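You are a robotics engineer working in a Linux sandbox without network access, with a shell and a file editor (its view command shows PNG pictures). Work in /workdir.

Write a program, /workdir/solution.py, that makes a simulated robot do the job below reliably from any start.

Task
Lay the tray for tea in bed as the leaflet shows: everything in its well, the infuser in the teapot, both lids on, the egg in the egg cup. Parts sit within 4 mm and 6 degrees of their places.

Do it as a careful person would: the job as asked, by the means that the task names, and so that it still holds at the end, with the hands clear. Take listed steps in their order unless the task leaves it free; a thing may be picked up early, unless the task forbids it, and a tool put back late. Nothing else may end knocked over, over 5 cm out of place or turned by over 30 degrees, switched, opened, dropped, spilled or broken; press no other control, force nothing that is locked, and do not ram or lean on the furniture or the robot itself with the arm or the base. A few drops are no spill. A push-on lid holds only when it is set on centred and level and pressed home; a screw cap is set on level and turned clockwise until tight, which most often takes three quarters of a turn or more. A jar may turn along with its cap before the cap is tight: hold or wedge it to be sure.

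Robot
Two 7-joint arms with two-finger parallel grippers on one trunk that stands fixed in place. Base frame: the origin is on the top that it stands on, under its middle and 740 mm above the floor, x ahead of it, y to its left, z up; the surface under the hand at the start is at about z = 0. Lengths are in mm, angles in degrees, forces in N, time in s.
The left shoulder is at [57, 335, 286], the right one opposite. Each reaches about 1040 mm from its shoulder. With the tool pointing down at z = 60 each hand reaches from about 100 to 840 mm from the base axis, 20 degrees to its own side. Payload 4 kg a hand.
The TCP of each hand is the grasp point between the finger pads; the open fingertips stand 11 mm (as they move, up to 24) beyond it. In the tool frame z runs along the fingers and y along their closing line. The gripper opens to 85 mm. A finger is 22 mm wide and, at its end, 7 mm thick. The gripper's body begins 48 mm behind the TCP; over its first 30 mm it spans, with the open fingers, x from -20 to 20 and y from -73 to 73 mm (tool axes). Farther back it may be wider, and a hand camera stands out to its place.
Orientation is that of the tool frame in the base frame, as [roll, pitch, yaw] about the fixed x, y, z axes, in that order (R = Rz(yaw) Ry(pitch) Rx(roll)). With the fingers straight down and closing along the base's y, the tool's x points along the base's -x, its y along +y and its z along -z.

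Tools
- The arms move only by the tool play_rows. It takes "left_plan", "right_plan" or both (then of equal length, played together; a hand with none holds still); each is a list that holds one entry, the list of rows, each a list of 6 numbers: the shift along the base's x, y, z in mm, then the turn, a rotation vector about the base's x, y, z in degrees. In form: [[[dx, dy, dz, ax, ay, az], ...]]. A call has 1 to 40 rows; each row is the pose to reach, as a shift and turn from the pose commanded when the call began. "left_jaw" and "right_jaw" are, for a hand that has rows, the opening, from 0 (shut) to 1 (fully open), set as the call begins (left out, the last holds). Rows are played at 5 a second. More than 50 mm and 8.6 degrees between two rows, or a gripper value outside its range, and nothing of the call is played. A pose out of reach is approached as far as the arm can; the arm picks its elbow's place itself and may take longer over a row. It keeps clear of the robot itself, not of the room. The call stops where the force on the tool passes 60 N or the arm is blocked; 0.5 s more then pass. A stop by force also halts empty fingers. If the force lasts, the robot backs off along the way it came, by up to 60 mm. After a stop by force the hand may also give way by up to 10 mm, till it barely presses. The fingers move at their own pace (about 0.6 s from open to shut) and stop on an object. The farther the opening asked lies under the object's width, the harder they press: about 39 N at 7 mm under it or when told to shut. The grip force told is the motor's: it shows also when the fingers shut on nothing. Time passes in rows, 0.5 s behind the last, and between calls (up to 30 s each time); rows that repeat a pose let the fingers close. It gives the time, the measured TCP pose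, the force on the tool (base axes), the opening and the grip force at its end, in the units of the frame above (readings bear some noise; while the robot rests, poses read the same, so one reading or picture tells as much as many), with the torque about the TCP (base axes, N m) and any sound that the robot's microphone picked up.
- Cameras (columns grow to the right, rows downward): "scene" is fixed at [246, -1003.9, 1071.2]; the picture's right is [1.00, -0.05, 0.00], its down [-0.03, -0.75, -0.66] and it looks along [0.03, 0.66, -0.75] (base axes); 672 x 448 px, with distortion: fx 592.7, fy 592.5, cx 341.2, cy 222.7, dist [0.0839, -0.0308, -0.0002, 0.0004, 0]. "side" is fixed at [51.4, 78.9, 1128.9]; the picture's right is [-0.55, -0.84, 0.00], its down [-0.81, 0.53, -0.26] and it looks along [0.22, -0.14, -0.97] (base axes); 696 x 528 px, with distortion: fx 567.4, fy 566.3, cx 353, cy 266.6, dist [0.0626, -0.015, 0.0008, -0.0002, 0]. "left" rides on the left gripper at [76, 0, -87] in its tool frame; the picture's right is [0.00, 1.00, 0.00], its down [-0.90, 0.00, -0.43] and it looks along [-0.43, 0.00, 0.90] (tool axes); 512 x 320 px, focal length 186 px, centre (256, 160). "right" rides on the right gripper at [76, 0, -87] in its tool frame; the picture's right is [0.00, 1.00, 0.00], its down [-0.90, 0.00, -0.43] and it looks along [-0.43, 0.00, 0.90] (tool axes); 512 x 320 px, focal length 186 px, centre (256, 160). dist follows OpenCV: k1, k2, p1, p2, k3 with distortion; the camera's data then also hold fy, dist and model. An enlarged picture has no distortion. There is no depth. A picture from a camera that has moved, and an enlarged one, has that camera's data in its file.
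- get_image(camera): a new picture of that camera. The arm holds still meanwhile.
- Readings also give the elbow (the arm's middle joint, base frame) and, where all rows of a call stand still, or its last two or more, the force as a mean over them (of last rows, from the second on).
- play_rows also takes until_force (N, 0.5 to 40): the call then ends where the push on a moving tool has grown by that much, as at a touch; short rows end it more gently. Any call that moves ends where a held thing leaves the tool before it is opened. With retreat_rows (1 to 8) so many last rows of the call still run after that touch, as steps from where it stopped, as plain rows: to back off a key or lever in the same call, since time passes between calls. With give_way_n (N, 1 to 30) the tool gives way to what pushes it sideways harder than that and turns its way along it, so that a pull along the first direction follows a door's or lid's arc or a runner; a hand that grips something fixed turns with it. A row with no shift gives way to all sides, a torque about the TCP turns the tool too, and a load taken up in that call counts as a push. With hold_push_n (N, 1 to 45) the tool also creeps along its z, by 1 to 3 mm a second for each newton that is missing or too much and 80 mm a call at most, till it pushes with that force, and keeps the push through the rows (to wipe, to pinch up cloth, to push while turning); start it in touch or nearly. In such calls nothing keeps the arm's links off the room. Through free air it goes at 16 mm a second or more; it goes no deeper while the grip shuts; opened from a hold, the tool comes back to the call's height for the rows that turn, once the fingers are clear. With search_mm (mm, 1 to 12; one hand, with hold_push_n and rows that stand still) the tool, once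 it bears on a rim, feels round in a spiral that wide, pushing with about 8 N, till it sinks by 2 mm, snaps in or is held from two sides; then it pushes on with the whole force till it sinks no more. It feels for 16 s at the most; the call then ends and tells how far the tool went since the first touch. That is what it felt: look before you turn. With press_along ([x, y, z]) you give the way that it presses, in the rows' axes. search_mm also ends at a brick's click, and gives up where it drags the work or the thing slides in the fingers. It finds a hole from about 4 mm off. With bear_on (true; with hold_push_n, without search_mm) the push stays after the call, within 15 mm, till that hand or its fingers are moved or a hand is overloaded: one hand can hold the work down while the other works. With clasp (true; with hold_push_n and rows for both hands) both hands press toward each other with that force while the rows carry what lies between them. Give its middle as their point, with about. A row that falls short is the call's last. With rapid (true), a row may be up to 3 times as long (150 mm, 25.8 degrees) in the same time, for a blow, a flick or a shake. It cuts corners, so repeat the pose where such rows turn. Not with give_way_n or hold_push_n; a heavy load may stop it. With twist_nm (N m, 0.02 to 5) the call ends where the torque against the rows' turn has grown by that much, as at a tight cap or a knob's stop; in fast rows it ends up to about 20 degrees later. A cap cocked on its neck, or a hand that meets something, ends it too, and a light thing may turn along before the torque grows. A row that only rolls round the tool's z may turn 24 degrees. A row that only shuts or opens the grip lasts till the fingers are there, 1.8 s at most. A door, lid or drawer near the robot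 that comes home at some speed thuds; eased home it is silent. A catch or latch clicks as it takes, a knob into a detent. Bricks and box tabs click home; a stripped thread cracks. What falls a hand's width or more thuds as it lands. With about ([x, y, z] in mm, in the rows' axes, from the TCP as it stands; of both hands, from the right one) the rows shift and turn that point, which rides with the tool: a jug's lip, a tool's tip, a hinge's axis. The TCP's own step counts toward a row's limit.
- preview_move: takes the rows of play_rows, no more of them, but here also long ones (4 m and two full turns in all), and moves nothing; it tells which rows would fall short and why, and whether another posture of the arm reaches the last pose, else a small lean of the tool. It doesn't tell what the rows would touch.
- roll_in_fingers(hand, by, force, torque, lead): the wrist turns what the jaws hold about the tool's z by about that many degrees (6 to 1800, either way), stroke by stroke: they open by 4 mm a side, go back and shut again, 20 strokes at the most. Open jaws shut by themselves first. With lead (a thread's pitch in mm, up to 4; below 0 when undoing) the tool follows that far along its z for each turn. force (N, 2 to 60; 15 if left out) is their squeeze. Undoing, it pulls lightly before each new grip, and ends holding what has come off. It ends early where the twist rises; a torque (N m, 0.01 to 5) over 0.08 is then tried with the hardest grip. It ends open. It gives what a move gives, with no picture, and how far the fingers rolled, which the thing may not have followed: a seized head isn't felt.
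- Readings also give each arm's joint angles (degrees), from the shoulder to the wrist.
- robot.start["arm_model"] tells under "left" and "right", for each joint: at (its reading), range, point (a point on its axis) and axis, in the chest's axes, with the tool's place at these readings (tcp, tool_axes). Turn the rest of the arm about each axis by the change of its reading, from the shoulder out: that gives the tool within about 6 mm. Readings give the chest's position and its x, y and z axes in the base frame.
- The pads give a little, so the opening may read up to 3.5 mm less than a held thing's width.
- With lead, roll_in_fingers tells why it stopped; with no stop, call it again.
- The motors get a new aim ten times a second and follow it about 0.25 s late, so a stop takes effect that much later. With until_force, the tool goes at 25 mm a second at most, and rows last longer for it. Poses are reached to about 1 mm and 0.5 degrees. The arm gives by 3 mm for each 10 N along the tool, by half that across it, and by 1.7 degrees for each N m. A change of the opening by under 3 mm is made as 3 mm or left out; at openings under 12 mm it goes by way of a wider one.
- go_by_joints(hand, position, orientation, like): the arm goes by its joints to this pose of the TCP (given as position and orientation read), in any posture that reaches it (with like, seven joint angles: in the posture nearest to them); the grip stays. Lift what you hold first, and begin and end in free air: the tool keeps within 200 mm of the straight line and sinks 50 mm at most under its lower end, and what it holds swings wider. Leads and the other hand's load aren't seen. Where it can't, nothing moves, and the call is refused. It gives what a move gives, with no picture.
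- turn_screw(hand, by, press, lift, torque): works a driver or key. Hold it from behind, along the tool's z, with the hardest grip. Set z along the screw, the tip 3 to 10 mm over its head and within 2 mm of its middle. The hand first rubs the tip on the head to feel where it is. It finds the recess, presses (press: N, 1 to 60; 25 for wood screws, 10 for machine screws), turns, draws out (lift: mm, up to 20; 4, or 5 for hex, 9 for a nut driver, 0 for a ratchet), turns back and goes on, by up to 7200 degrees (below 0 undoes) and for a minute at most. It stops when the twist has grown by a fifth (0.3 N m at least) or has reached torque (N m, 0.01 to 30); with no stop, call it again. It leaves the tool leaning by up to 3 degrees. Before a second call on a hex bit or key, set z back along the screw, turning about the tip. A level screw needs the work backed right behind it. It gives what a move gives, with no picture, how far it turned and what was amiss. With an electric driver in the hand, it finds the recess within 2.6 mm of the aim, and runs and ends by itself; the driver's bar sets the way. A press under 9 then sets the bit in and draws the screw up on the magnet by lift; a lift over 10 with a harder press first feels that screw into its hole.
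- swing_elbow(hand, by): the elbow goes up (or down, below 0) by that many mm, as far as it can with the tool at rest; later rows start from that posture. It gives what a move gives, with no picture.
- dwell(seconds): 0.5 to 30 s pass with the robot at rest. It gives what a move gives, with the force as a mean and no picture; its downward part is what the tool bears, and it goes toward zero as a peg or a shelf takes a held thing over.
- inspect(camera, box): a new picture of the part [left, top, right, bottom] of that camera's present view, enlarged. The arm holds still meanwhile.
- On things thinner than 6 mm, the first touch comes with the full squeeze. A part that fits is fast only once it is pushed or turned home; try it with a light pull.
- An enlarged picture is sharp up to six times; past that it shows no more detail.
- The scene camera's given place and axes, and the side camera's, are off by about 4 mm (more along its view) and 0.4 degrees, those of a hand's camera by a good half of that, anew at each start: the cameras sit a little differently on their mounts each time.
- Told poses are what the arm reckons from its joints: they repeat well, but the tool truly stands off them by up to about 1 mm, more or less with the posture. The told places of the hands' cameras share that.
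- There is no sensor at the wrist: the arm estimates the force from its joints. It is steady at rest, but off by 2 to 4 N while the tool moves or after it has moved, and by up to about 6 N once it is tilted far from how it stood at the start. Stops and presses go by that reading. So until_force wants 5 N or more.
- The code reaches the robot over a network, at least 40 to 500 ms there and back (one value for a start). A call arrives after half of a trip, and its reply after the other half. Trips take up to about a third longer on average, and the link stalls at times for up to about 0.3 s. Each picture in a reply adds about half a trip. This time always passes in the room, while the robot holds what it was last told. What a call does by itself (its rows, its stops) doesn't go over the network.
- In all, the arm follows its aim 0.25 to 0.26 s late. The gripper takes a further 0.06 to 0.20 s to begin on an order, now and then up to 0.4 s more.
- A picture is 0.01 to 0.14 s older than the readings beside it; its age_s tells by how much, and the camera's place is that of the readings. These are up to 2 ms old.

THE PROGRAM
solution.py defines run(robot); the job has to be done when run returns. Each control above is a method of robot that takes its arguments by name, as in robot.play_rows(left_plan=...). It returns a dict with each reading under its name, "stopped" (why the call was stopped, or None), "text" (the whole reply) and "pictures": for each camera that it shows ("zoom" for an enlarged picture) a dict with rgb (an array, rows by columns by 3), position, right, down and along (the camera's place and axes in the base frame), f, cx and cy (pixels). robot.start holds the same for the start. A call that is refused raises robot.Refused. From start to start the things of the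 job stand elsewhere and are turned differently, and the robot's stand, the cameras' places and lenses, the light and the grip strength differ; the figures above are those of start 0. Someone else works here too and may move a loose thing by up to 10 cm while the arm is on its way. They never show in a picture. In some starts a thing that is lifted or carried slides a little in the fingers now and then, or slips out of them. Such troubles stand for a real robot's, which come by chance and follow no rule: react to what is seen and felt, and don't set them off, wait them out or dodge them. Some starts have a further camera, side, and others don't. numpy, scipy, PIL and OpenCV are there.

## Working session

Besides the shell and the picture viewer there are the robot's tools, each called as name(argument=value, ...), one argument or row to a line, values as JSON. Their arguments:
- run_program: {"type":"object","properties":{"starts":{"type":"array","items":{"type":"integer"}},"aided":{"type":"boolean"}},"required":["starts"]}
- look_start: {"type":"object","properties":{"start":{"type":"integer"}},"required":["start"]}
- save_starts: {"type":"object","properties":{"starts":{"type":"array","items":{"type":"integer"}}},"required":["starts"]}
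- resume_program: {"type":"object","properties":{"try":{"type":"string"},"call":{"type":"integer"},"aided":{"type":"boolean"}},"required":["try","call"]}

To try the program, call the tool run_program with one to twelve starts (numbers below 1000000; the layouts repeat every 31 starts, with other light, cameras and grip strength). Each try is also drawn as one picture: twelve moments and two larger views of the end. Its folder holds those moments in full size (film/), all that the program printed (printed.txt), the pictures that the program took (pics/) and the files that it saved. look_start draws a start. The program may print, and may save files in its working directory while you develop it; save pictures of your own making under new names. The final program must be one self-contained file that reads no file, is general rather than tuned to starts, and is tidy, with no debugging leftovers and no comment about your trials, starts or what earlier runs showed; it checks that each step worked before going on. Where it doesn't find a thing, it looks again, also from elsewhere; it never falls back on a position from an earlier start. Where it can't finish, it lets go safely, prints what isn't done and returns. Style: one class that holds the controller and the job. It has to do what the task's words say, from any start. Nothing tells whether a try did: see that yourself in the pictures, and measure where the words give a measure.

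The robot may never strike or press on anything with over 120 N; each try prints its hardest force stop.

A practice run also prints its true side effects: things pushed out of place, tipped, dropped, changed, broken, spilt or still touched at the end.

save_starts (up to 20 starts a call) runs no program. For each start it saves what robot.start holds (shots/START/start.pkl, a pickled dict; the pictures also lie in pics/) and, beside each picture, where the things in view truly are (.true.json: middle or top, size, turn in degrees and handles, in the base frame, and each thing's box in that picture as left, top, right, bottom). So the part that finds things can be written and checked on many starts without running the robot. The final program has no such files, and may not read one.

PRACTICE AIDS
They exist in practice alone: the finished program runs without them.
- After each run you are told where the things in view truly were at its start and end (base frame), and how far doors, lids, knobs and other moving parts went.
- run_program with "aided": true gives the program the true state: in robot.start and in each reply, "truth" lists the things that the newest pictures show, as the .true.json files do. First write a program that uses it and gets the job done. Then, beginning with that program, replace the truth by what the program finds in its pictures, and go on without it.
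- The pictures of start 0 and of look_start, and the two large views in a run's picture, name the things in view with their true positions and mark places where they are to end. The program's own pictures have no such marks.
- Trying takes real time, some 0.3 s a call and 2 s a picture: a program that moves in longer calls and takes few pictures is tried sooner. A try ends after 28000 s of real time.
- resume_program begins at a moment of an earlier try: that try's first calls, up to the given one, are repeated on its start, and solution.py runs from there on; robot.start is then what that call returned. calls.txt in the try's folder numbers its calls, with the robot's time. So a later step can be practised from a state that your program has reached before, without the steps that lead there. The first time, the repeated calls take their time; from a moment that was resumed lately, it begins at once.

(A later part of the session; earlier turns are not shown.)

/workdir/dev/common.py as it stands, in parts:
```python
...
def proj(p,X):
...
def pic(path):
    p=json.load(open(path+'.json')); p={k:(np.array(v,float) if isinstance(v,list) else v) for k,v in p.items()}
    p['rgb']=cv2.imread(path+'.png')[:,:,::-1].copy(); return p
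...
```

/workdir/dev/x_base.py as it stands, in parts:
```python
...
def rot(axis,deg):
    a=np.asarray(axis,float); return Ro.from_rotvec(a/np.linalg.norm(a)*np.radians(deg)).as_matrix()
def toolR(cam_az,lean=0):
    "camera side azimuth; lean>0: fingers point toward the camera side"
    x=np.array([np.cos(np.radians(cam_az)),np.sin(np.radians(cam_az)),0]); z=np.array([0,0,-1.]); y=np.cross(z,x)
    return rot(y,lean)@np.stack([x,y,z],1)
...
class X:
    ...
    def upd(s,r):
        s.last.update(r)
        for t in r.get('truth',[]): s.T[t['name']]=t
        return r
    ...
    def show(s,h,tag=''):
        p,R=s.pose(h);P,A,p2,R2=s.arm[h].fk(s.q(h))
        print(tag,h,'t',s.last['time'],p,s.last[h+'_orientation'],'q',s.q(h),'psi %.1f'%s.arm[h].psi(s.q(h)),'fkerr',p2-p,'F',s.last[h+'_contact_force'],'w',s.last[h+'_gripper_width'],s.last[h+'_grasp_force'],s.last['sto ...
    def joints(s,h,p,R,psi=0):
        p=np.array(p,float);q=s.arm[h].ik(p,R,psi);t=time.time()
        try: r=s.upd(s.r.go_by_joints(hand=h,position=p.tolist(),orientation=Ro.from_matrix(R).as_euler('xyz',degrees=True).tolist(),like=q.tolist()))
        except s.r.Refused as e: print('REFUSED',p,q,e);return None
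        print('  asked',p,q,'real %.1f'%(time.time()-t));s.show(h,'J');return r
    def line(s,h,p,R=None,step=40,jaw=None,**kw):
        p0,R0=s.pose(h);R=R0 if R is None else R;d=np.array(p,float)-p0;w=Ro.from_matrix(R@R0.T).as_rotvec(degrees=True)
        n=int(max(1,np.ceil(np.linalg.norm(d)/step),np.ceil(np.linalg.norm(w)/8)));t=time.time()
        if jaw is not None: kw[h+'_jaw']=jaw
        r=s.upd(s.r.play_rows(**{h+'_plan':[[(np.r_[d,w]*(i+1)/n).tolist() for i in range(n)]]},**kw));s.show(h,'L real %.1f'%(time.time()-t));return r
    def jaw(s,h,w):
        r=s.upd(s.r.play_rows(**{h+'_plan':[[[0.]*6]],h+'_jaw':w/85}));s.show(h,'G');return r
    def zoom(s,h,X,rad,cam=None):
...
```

View /workdir/out/a.png

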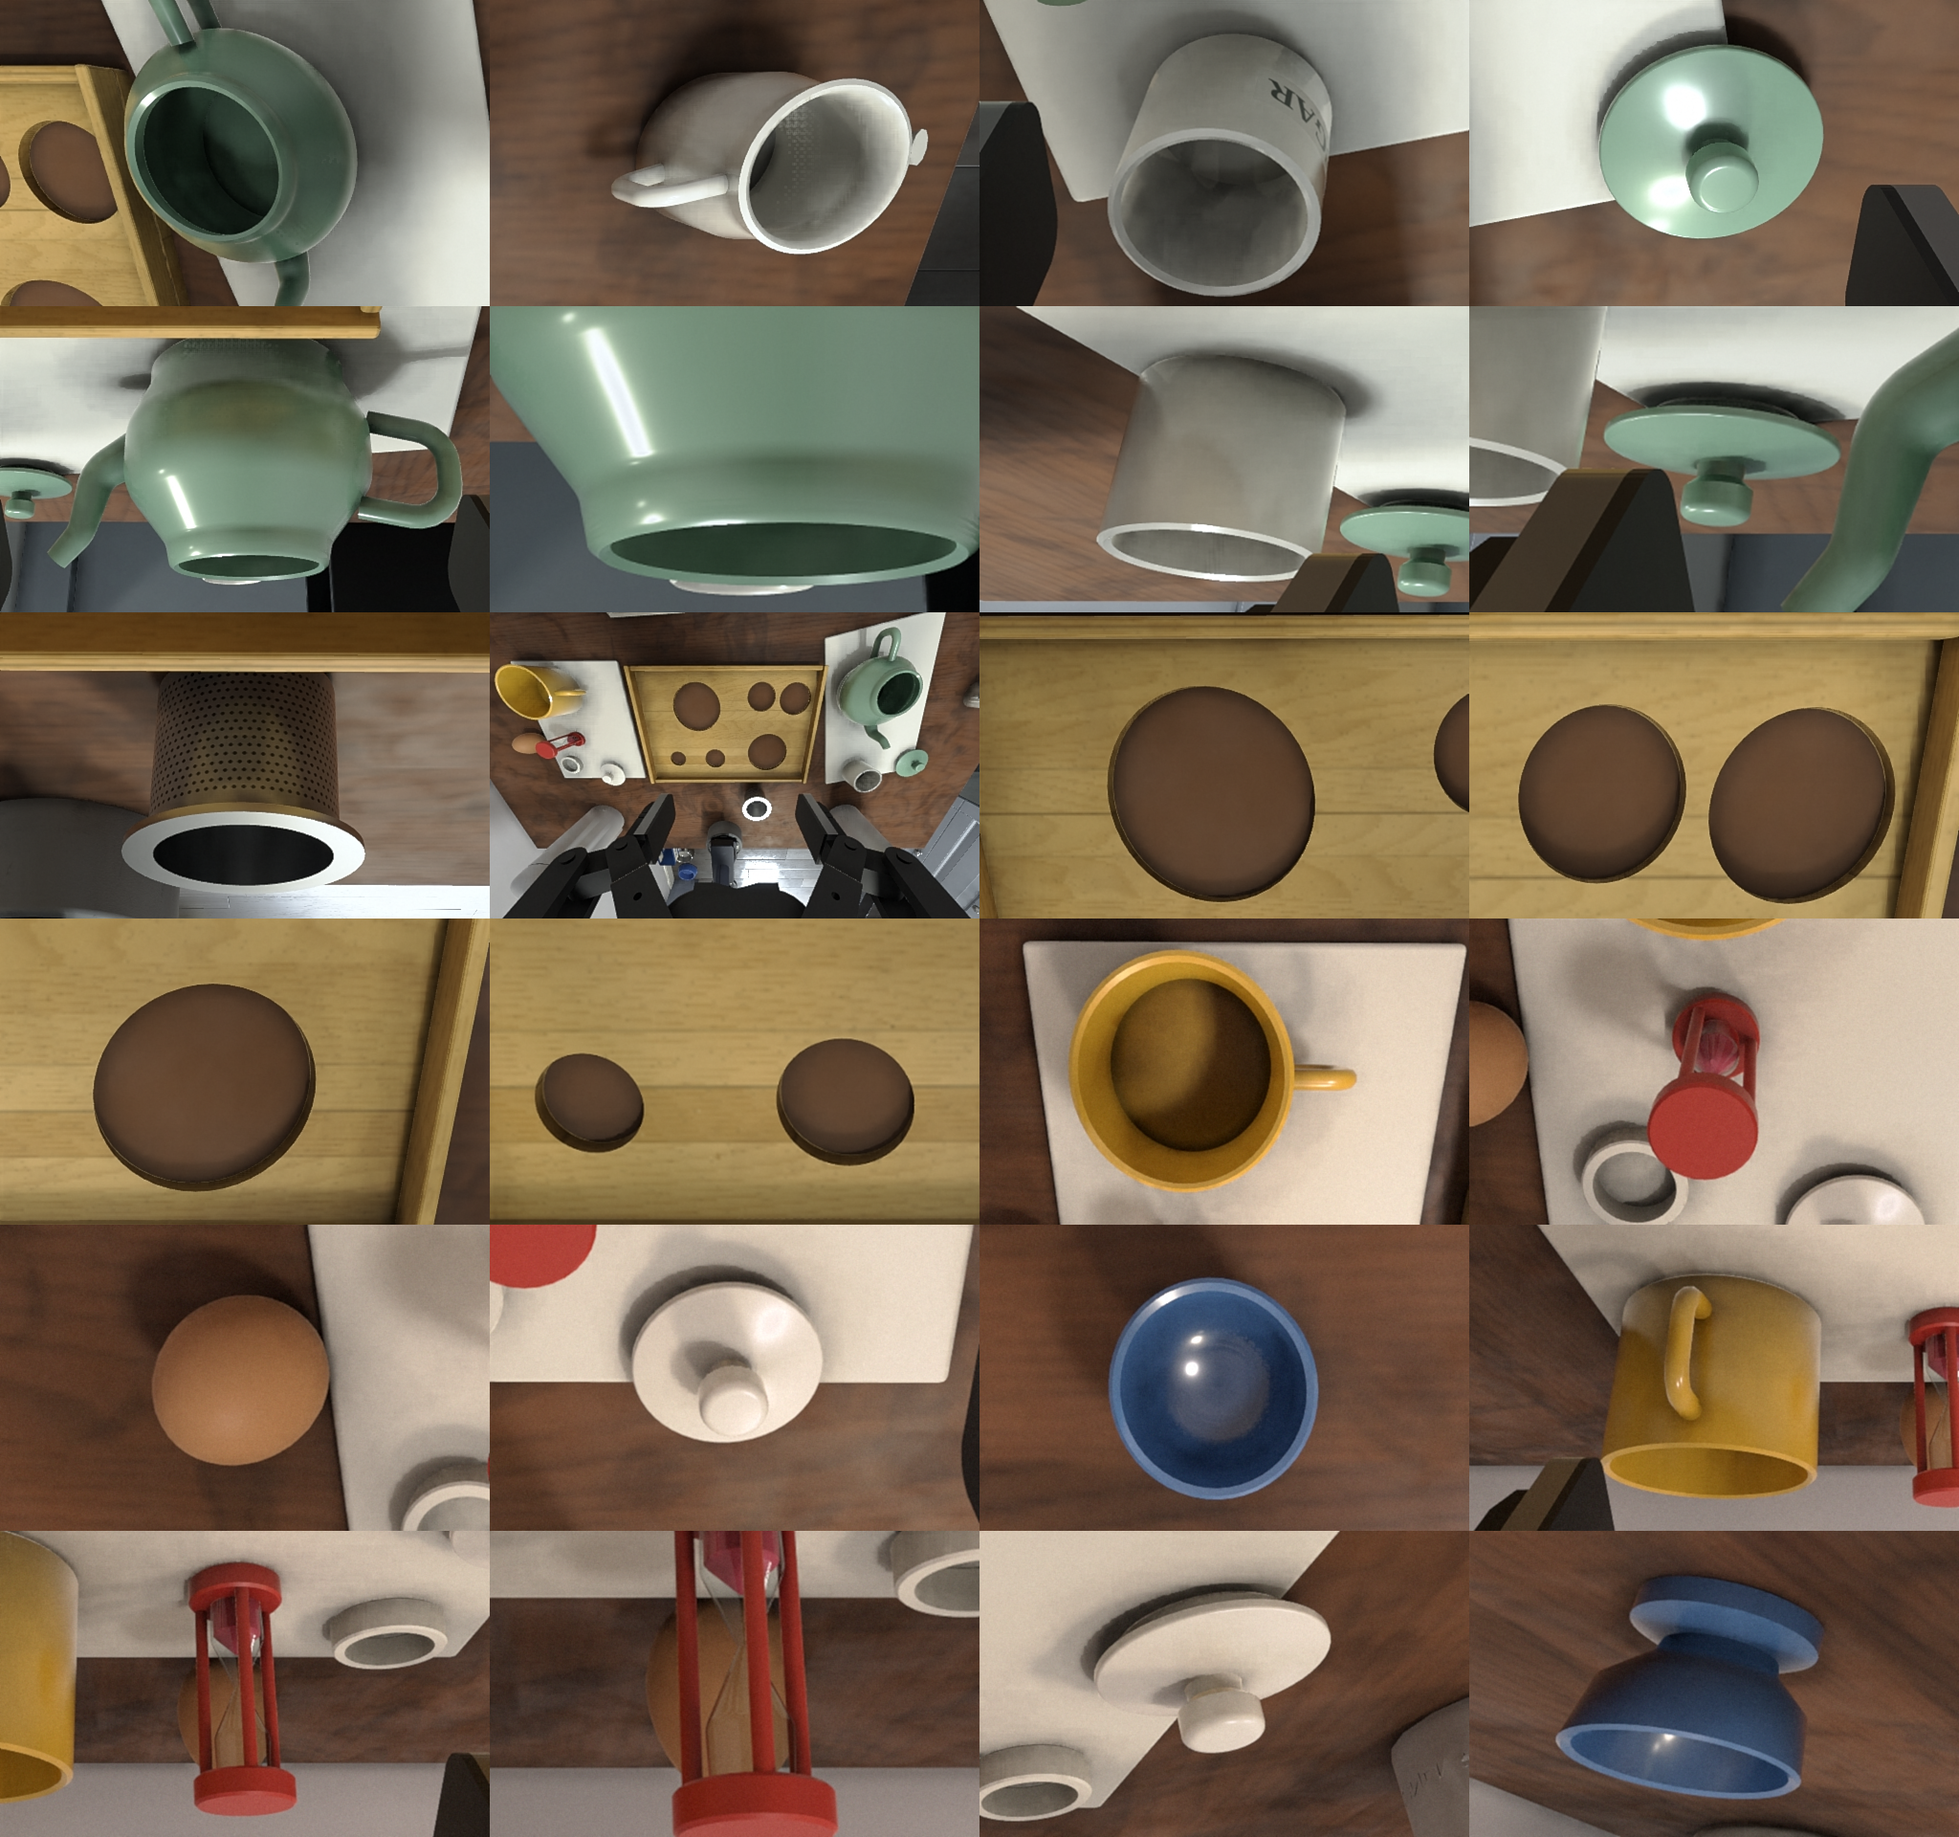

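```bash
cd /workdir; cat >> dev/common.py <<'E'
def plane(p,o,a,b,ra,rb,k=6,grid=10,cubic=True):
    "image on plane o + u*a + v*b; u right, v up"
    us=np.arange(ra[0],ra[1],1/k);vs=np.arange(rb[1],rb[0],-1/k)
    X=np.array(o,float)+us[None,:,None]*np.array(a,float)+vs[:,None,None]*np.array(b,float)
    uv=(proj(p,X)-.5).astype(np.float32)
    im=cv2.remap(np.ascontiguousarray(p['rgb'][:,:,::-1]),uv[...,0],uv[...,1],cv2.INTER_CUBIC)
    if grid:
        for u in range(int(np.ceil(ra[0]/grid))*grid,int(ra[1]),grid):
            c=int(round((u-ra[0])*k));im[::4,c]=(255,255,0);cv2.putText(im,str(u),(c-8,10),0,.35,(255,255,0))
        for v in range(int(np.ceil(rb[0]/grid))*grid,int(rb[1]),grid):
            r=min(int(round((rb[1]-v)*k)),len(im)-1);im[r,::4]=(255,255,0);cv2.putText(im,str(v),(0,r),0,.35,(255,255,0))
    return im
def axial(p,o,ra,rb,k=6,az=None):
    d=np.array(o)-p['position'];d[2]=0;d/=np.linalg.norm(d);a=np.array([d[1],-d[0],0])
    if az is not None: a=np.array([np.cos(np.radians(az)),np.sin(np.radians(az)),0])
    return plane(p,o,a,[0,0,1],ra,rb,k)
E
python3 - <<'E'
import sys; sys.path.insert(0,'dev')
from common import *
d='runs/006_start3/pics/'
P=lambda n:pic(d+f'{n:03d}_zoom')
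a=axial(P(12),[388,-278,8],(-105,105),(-10,105),6,13)
b=axial(P(38),[390,314.5,8],(-55,55),(-15,100),6)
cv2.imwrite('out/a1.png',np.hstack([a,b]))
L=[axial(P(14),[212,-316,8],(-40,40),(-12,90)),axial(P(15),[235,-438,8],(-40,40),(-12,90)),axial(P(19),[134,-82,0],(-40,40),(-12,90)),axial(P(39),[294,317,8],(-40,40),(-12,90))]
c=np.hstack(L)
L=[axial(P(41),[207,262,8],(-40,40),(-15,60)),axial(P(42),[552,301,0],(-40,40),(-15,60)),axial(P(40),[289,406,0],(-40,40),(-15,60)),axial(P(7),[382,-514,0],(-40,40),(0,75))]
cv2.imwrite('out/a.png',np.vstack([np.hstack([a,b]),c,np.hstack(L)]))
E
```

```text
(no output)
```

View /workdir/out/a.png

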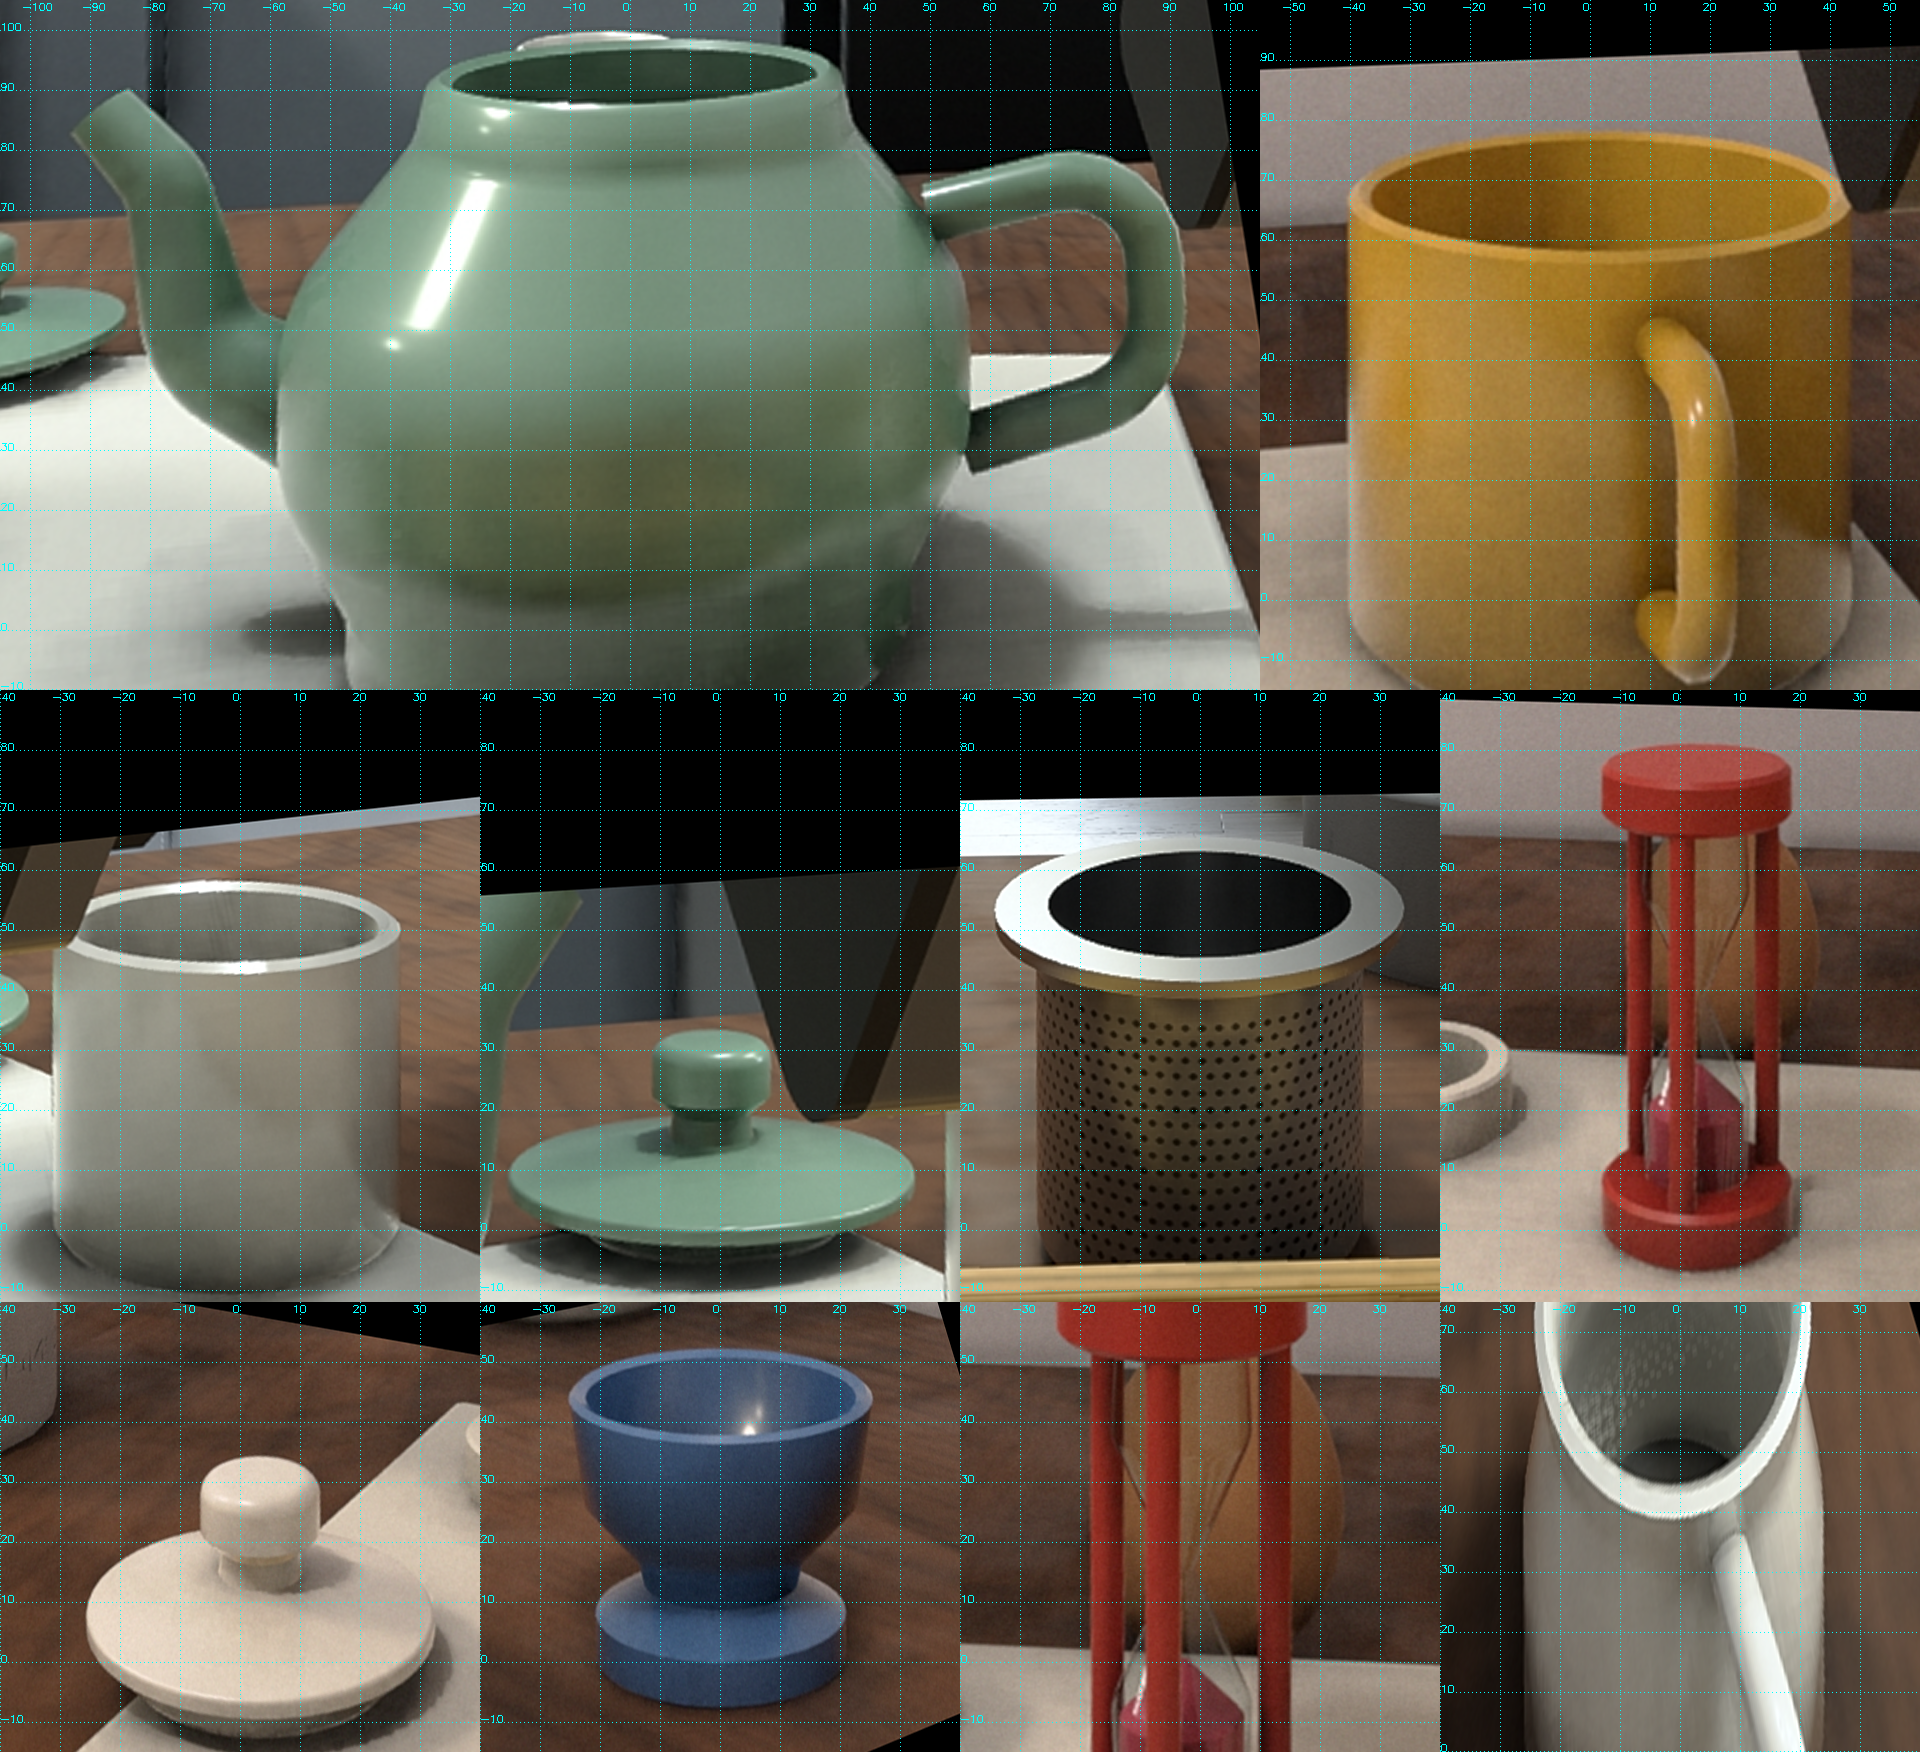

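```bash
cd /workdir
python3 - <<'E'
import sys; sys.path.insert(0,'dev')
from common import *
d='runs/006_start3/pics/'
P=lambda n:pic(d+f'{n:03d}_zoom')
ims=[plane(P(n),[313,-15,14],[0,-1,0],[1,0,0],(-185,185),(-125,125),4,20) for n in (22,23,24,25)]
base=plane(pic(d+'021_right'),[313,-15,14],[0,-1,0],[1,0,0],(-185,185),(-125,125),4,20)
for i in ims:
    m=cv2.erode((i.sum(2)>0).astype(np.uint8),np.ones((5,5)))>0; base[m]=i[m]
cv2.imwrite('out/a.png',base)
E
```

```text
(no output)
```

View /workdir/out/a.png

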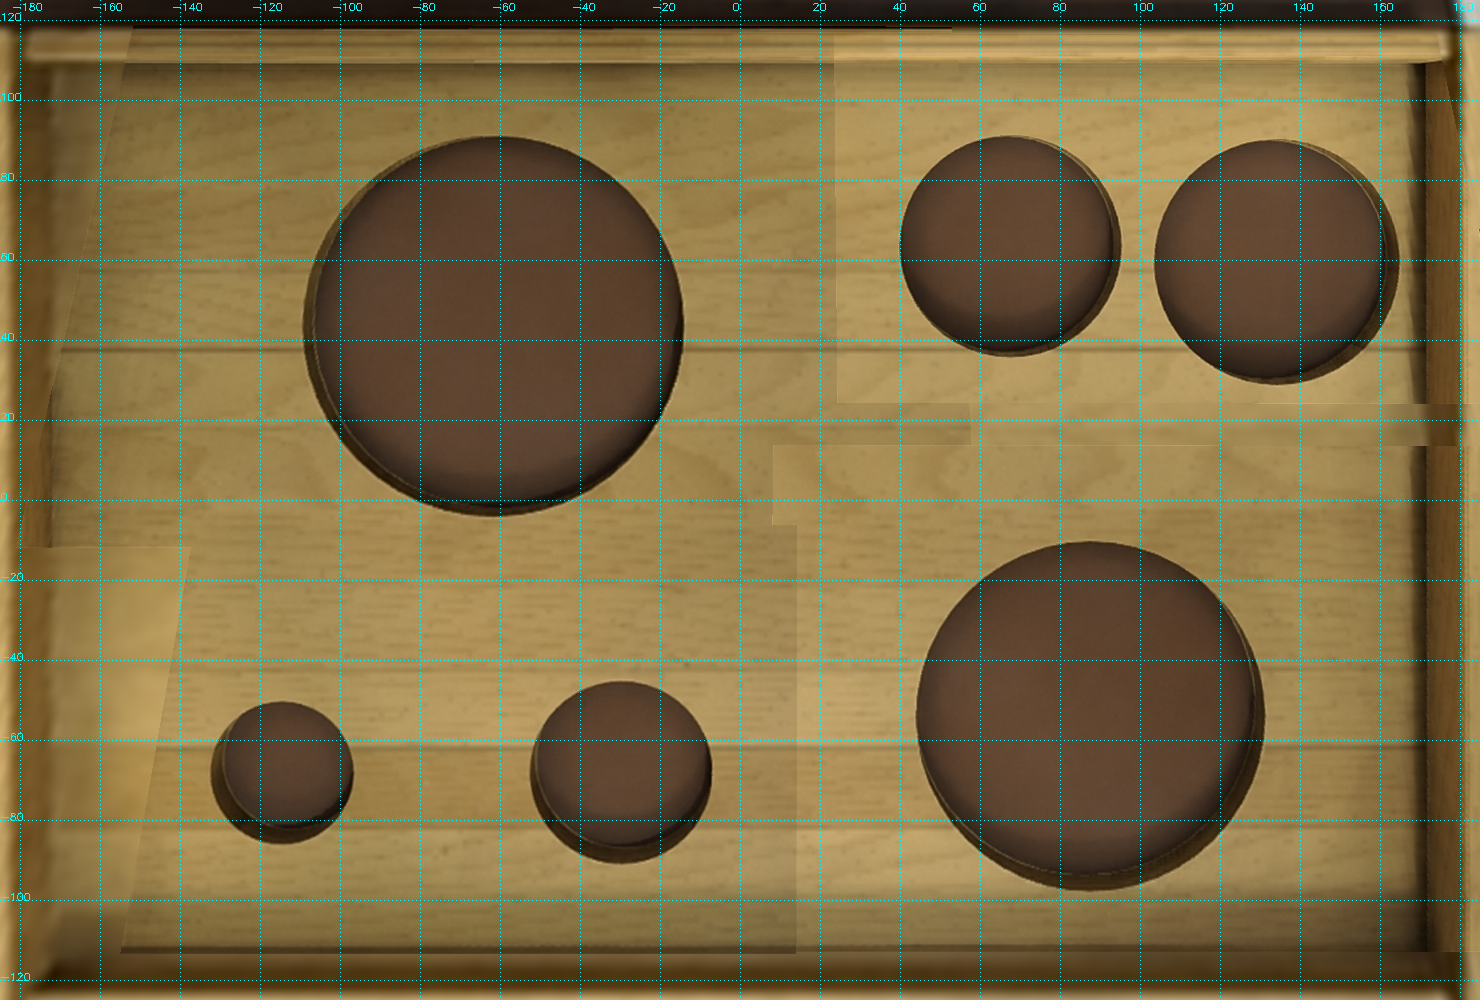

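```bash
cd /workdir; cat > dev/x3.py <<'E'
def tip(w): return 11+(np.sqrt(57.15**2-(w/2-4.9)**2)-43.0)*13/13.9
def run(robot):
    import sys; sys.stdout=open("log.txt","w",buffering=1)
    x=X(robot)
    x.joints('left',[400,200,330],toolR(0)); x.joints('right',[400,-330,330],toolR(0))
    for c in('scene','side','left','right'): x.upd(robot.get_image(camera=c))
    def tr(n): t=x.T[n]; return np.array([t['centre'][0],t['centre'][1],t['foot_top_z'][0]]),t['yaw']
    x.joints('left',[500,330,60],toolR(90))
    for w in (85,60,40,20,0):
        x.jaw('left',w); x.line('left',[500,330,tip(w)+5]); x.line('left',[500,330,tip(w)-6],step=1,until_force=6); print('tip',tip(w)); x.upd(robot.dwell(seconds=.5)); x.show('left','dwell'); x.line('left',[500,330,60])
    x.jaw('left',85);x.line('left',[500,330,200]);x.joints('left',[400,200,330],toolR(0))
    c,ty=tr('bamboo bed tray'); Rt=rot([0,0,1],ty)
    def well(u,v,z): return c+Rt@[u,v,z]
    def pp(h,n,off,az,lean,w,depth,top,goal,dyaw,opening=85,high=130):
        print('=====',n)
        o,yaw=tr(n); o=o+rot([0,0,1],yaw)@off; R=toolR(az,lean); g=o+[0,0,top-depth]-R[:,2]*tip(w)
        x.joints(h,g+[0,0,90],R); x.jaw(h,opening); x.zoom(h,o+[0,0,top/2],70)
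        x.line(h,g,step=20); x.zoom(h,o+[0,0,top/2],70); x.jaw(h,0)
        x.line(h,g+[0,0,high],step=20); x.upd(robot.dwell(seconds=.5)); x.show(h,'dwell'); x.zoom(h,o+[0,0,top/2+high],70);print(x.T[n])
        D=rot([0,0,1],dyaw); g2=goal+D@(g-o); R2=D@R
        x.line(h,g2+[0,0,high],R2,step=30); x.line(h,g2+[0,0,16],R2,step=20); x.upd(robot.get_image(camera=h));print(x.T[n]); print('goal',g2)
        r=x.line(h,g2+[0,0,-6],R2,step=2,until_force=6); x.upd(robot.dwell(seconds=.5)); x.show(h,'dwell')
        x.jaw(h,min(85,max(w+10,20))); x.line(h,g2+[0,0,90],step=20); x.jaw(h,85); x.zoom(h,goal+[0,0,top/2],90); print(x.T[n],goal)
        x.line(h,[*g2[:2],260])
    _,y=tr('small green teapot'); tp=well(-62,45,5)
    pp('right','small green teapot',[0,0,0],y+0,0,68,7.5,92,tp,ty-y)
    tp=tr('small green teapot')[0]
    pp('right','steel infuser',[0,0,0],0,0,68,8,55,tp+[0,0,40],0)
    pp('right','green teapot lid',[0,0,0],-40,-15,20,11,31,tp+[0,0,88],40,40)
    pp('right','white sugar pot',[0,0,0],90,0,58,20,50,well(134,61,5),0)
    _,y=tr('white milk jug')
    pp('right','white milk jug',[0,-14,0],y-90,0,45,12,68,well(68,65,5),ty-y,65)
    x.joints('right',[400,-400,330],toolR(0))
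    sp=tr('white sugar pot')[0]
    pp('left','white sugar lid',[0,0,0],-40,-15,20,11,31,sp+[0,0,43],-20,40,150)
    pp('left','red sand timer',[0,0,0],-20,-10,32,12,78,well(-114,-66.5,5),0,50)
    pp('left','blue egg cup',[0,0,0],-90,0,50,14,45,well(-30,-66.5,5),0,70)
    ec=tr('blue egg cup')[0]
    pp('left','boiled egg',[0,0,0],0,-20,41,32,54,ec+[0,0,27],-90,60)
    _,y=tr('yellow cup')
    o=np.array([40.5,-14.5,0])
    pp('left','yellow cup',o,y-90,0,3,25,68,well(88+40.5,-52.5,5),ty-y,30)
    x.joints('left',[400,200,330],toolR(0)); x.upd(robot.get_image(camera='scene'))
E
cat dev/x_base.py dev/x3.py > solution.py
```

```text
(no output)
```

run_program(
  starts=[24],
  aided=true,
)

```text
start 24: the program crashed; ended at 323 s after 220 calls; force stops 0; side effects: tea cup is still touched; picture: runs/007_start24/film.png
truly, at the start (base frame, mm): bamboo bed tray middle [316.0, -63.0, 18.0], turned -91.0 degrees; small green teapot middle [396.0, -341.0, 54.0], turned 14.0 degrees; yellow cup middle [390.0, 250.0, 42.0], turned 180.0 degrees; white milk jug middle [586.0, -312.0, 34.0], turned 26.0 degrees; white sugar pot middle [357.0, -448.0, 33.0], turned 14.0 degrees; blue egg cup middle [318.0, 180.0, 31.0], turned 180.0 degrees; red sand timer middle [288.0, 245.0, 47.0], turned 180.0 degrees; steel infuser middle [473.0, -530.0, 28.0], turned 27.0 degrees; green teapot lid middle [242.0, -499.0, 24.0], turned 26.0 degrees; white sugar lid middle [238.0, 185.0, 24.0], turned 180.0 degrees; boiled egg middle [263.0, 337.0, 35.0], turned -29.0 degrees; white china board middle [357.0, -386.0, 4.0], turned 14.0 degrees; tea tray leaflet middle [583.0, -24.0, 133.0], turned -94.0 degrees; white egg board middle [318.0, 240.0,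 10.0], turned -90.0 degrees
truly, at the end (base frame, mm): bamboo bed tray middle [316.0, -63.0, 18.0], turned -91.0 degrees; small green teapot middle [363.0, -2.0, 52.0], turned -90.0 degrees; yellow cup middle [298.0, -92.0, 165.0], turned -105.0 degrees; white milk jug middle [389.0, -131.0, 45.0], turned -91.0 degrees; white sugar pot middle [375.0, -198.0, 31.0], turned 14.0 degrees; blue egg cup middle [250.0, -32.0, 29.0], turned 180.0 degrees; red sand timer middle [252.0, 52.0, 45.0], turned -179.0 degrees; steel infuser middle [363.0, -1.0, 74.0], turned 27.0 degrees; green teapot lid middle [364.0, -2.0, 110.0], turned 64.0 degrees; white sugar lid middle [375.0, -198.0, 65.0], turned 160.0 degrees; boiled egg middle [249.0, -32.0, 53.0], turned -122.0 degrees; white china board middle [357.0, -386.0, 4.0], turned 14.0 degrees; tea tray leaflet middle [590.0, -28.0, 133.0], turned -92.0 degrees; white egg board middle [318.0, 240.0, 10.0], turned -90.0 degrees; enamel mug middle [595.0, -752.0, 145.0], turned 180.0 degrees
Traceback (most recent call last):
  File "solution.py", line 114, in run
    pp('left','yellow cup',o,y-90,0,3,25,68,well(88+40.5,-52.5,5),ty-y,30)
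    ~~^^^^^^^^^^^^^^^^^^^^^^^^^^^^^^^^^^^^^^^^^^^^^^^^^^^^^^^^^^^^^^^^^^^^
  File "solution.py", line 94, in pp
    r=x.line(h,g2+[0,0,-6],R2,step=2,until_force=6); x.upd(robot.dwell(seconds=.5)); x.show(h,'dwell')
  File "solution.py", line 62, in line
    r=s.upd(s.r.play_rows(**{h+'_plan':[[(np.r_[d,w]*(i+1)/n).tolist() for i in range(n)]]},**kw));s.show(h,'L real %.1f'%(time.time()-t));return r
            ~~~~~~~~~~~~~^^^^^^^^^^^^^^^^^^^^^^^^^^^^^^^^^^^^^^^^^^^^^^^^^^^^^^^^^^^^^^^^^^^^^^^^
Refused: the rows must be a list of 1 to 40 entries
```

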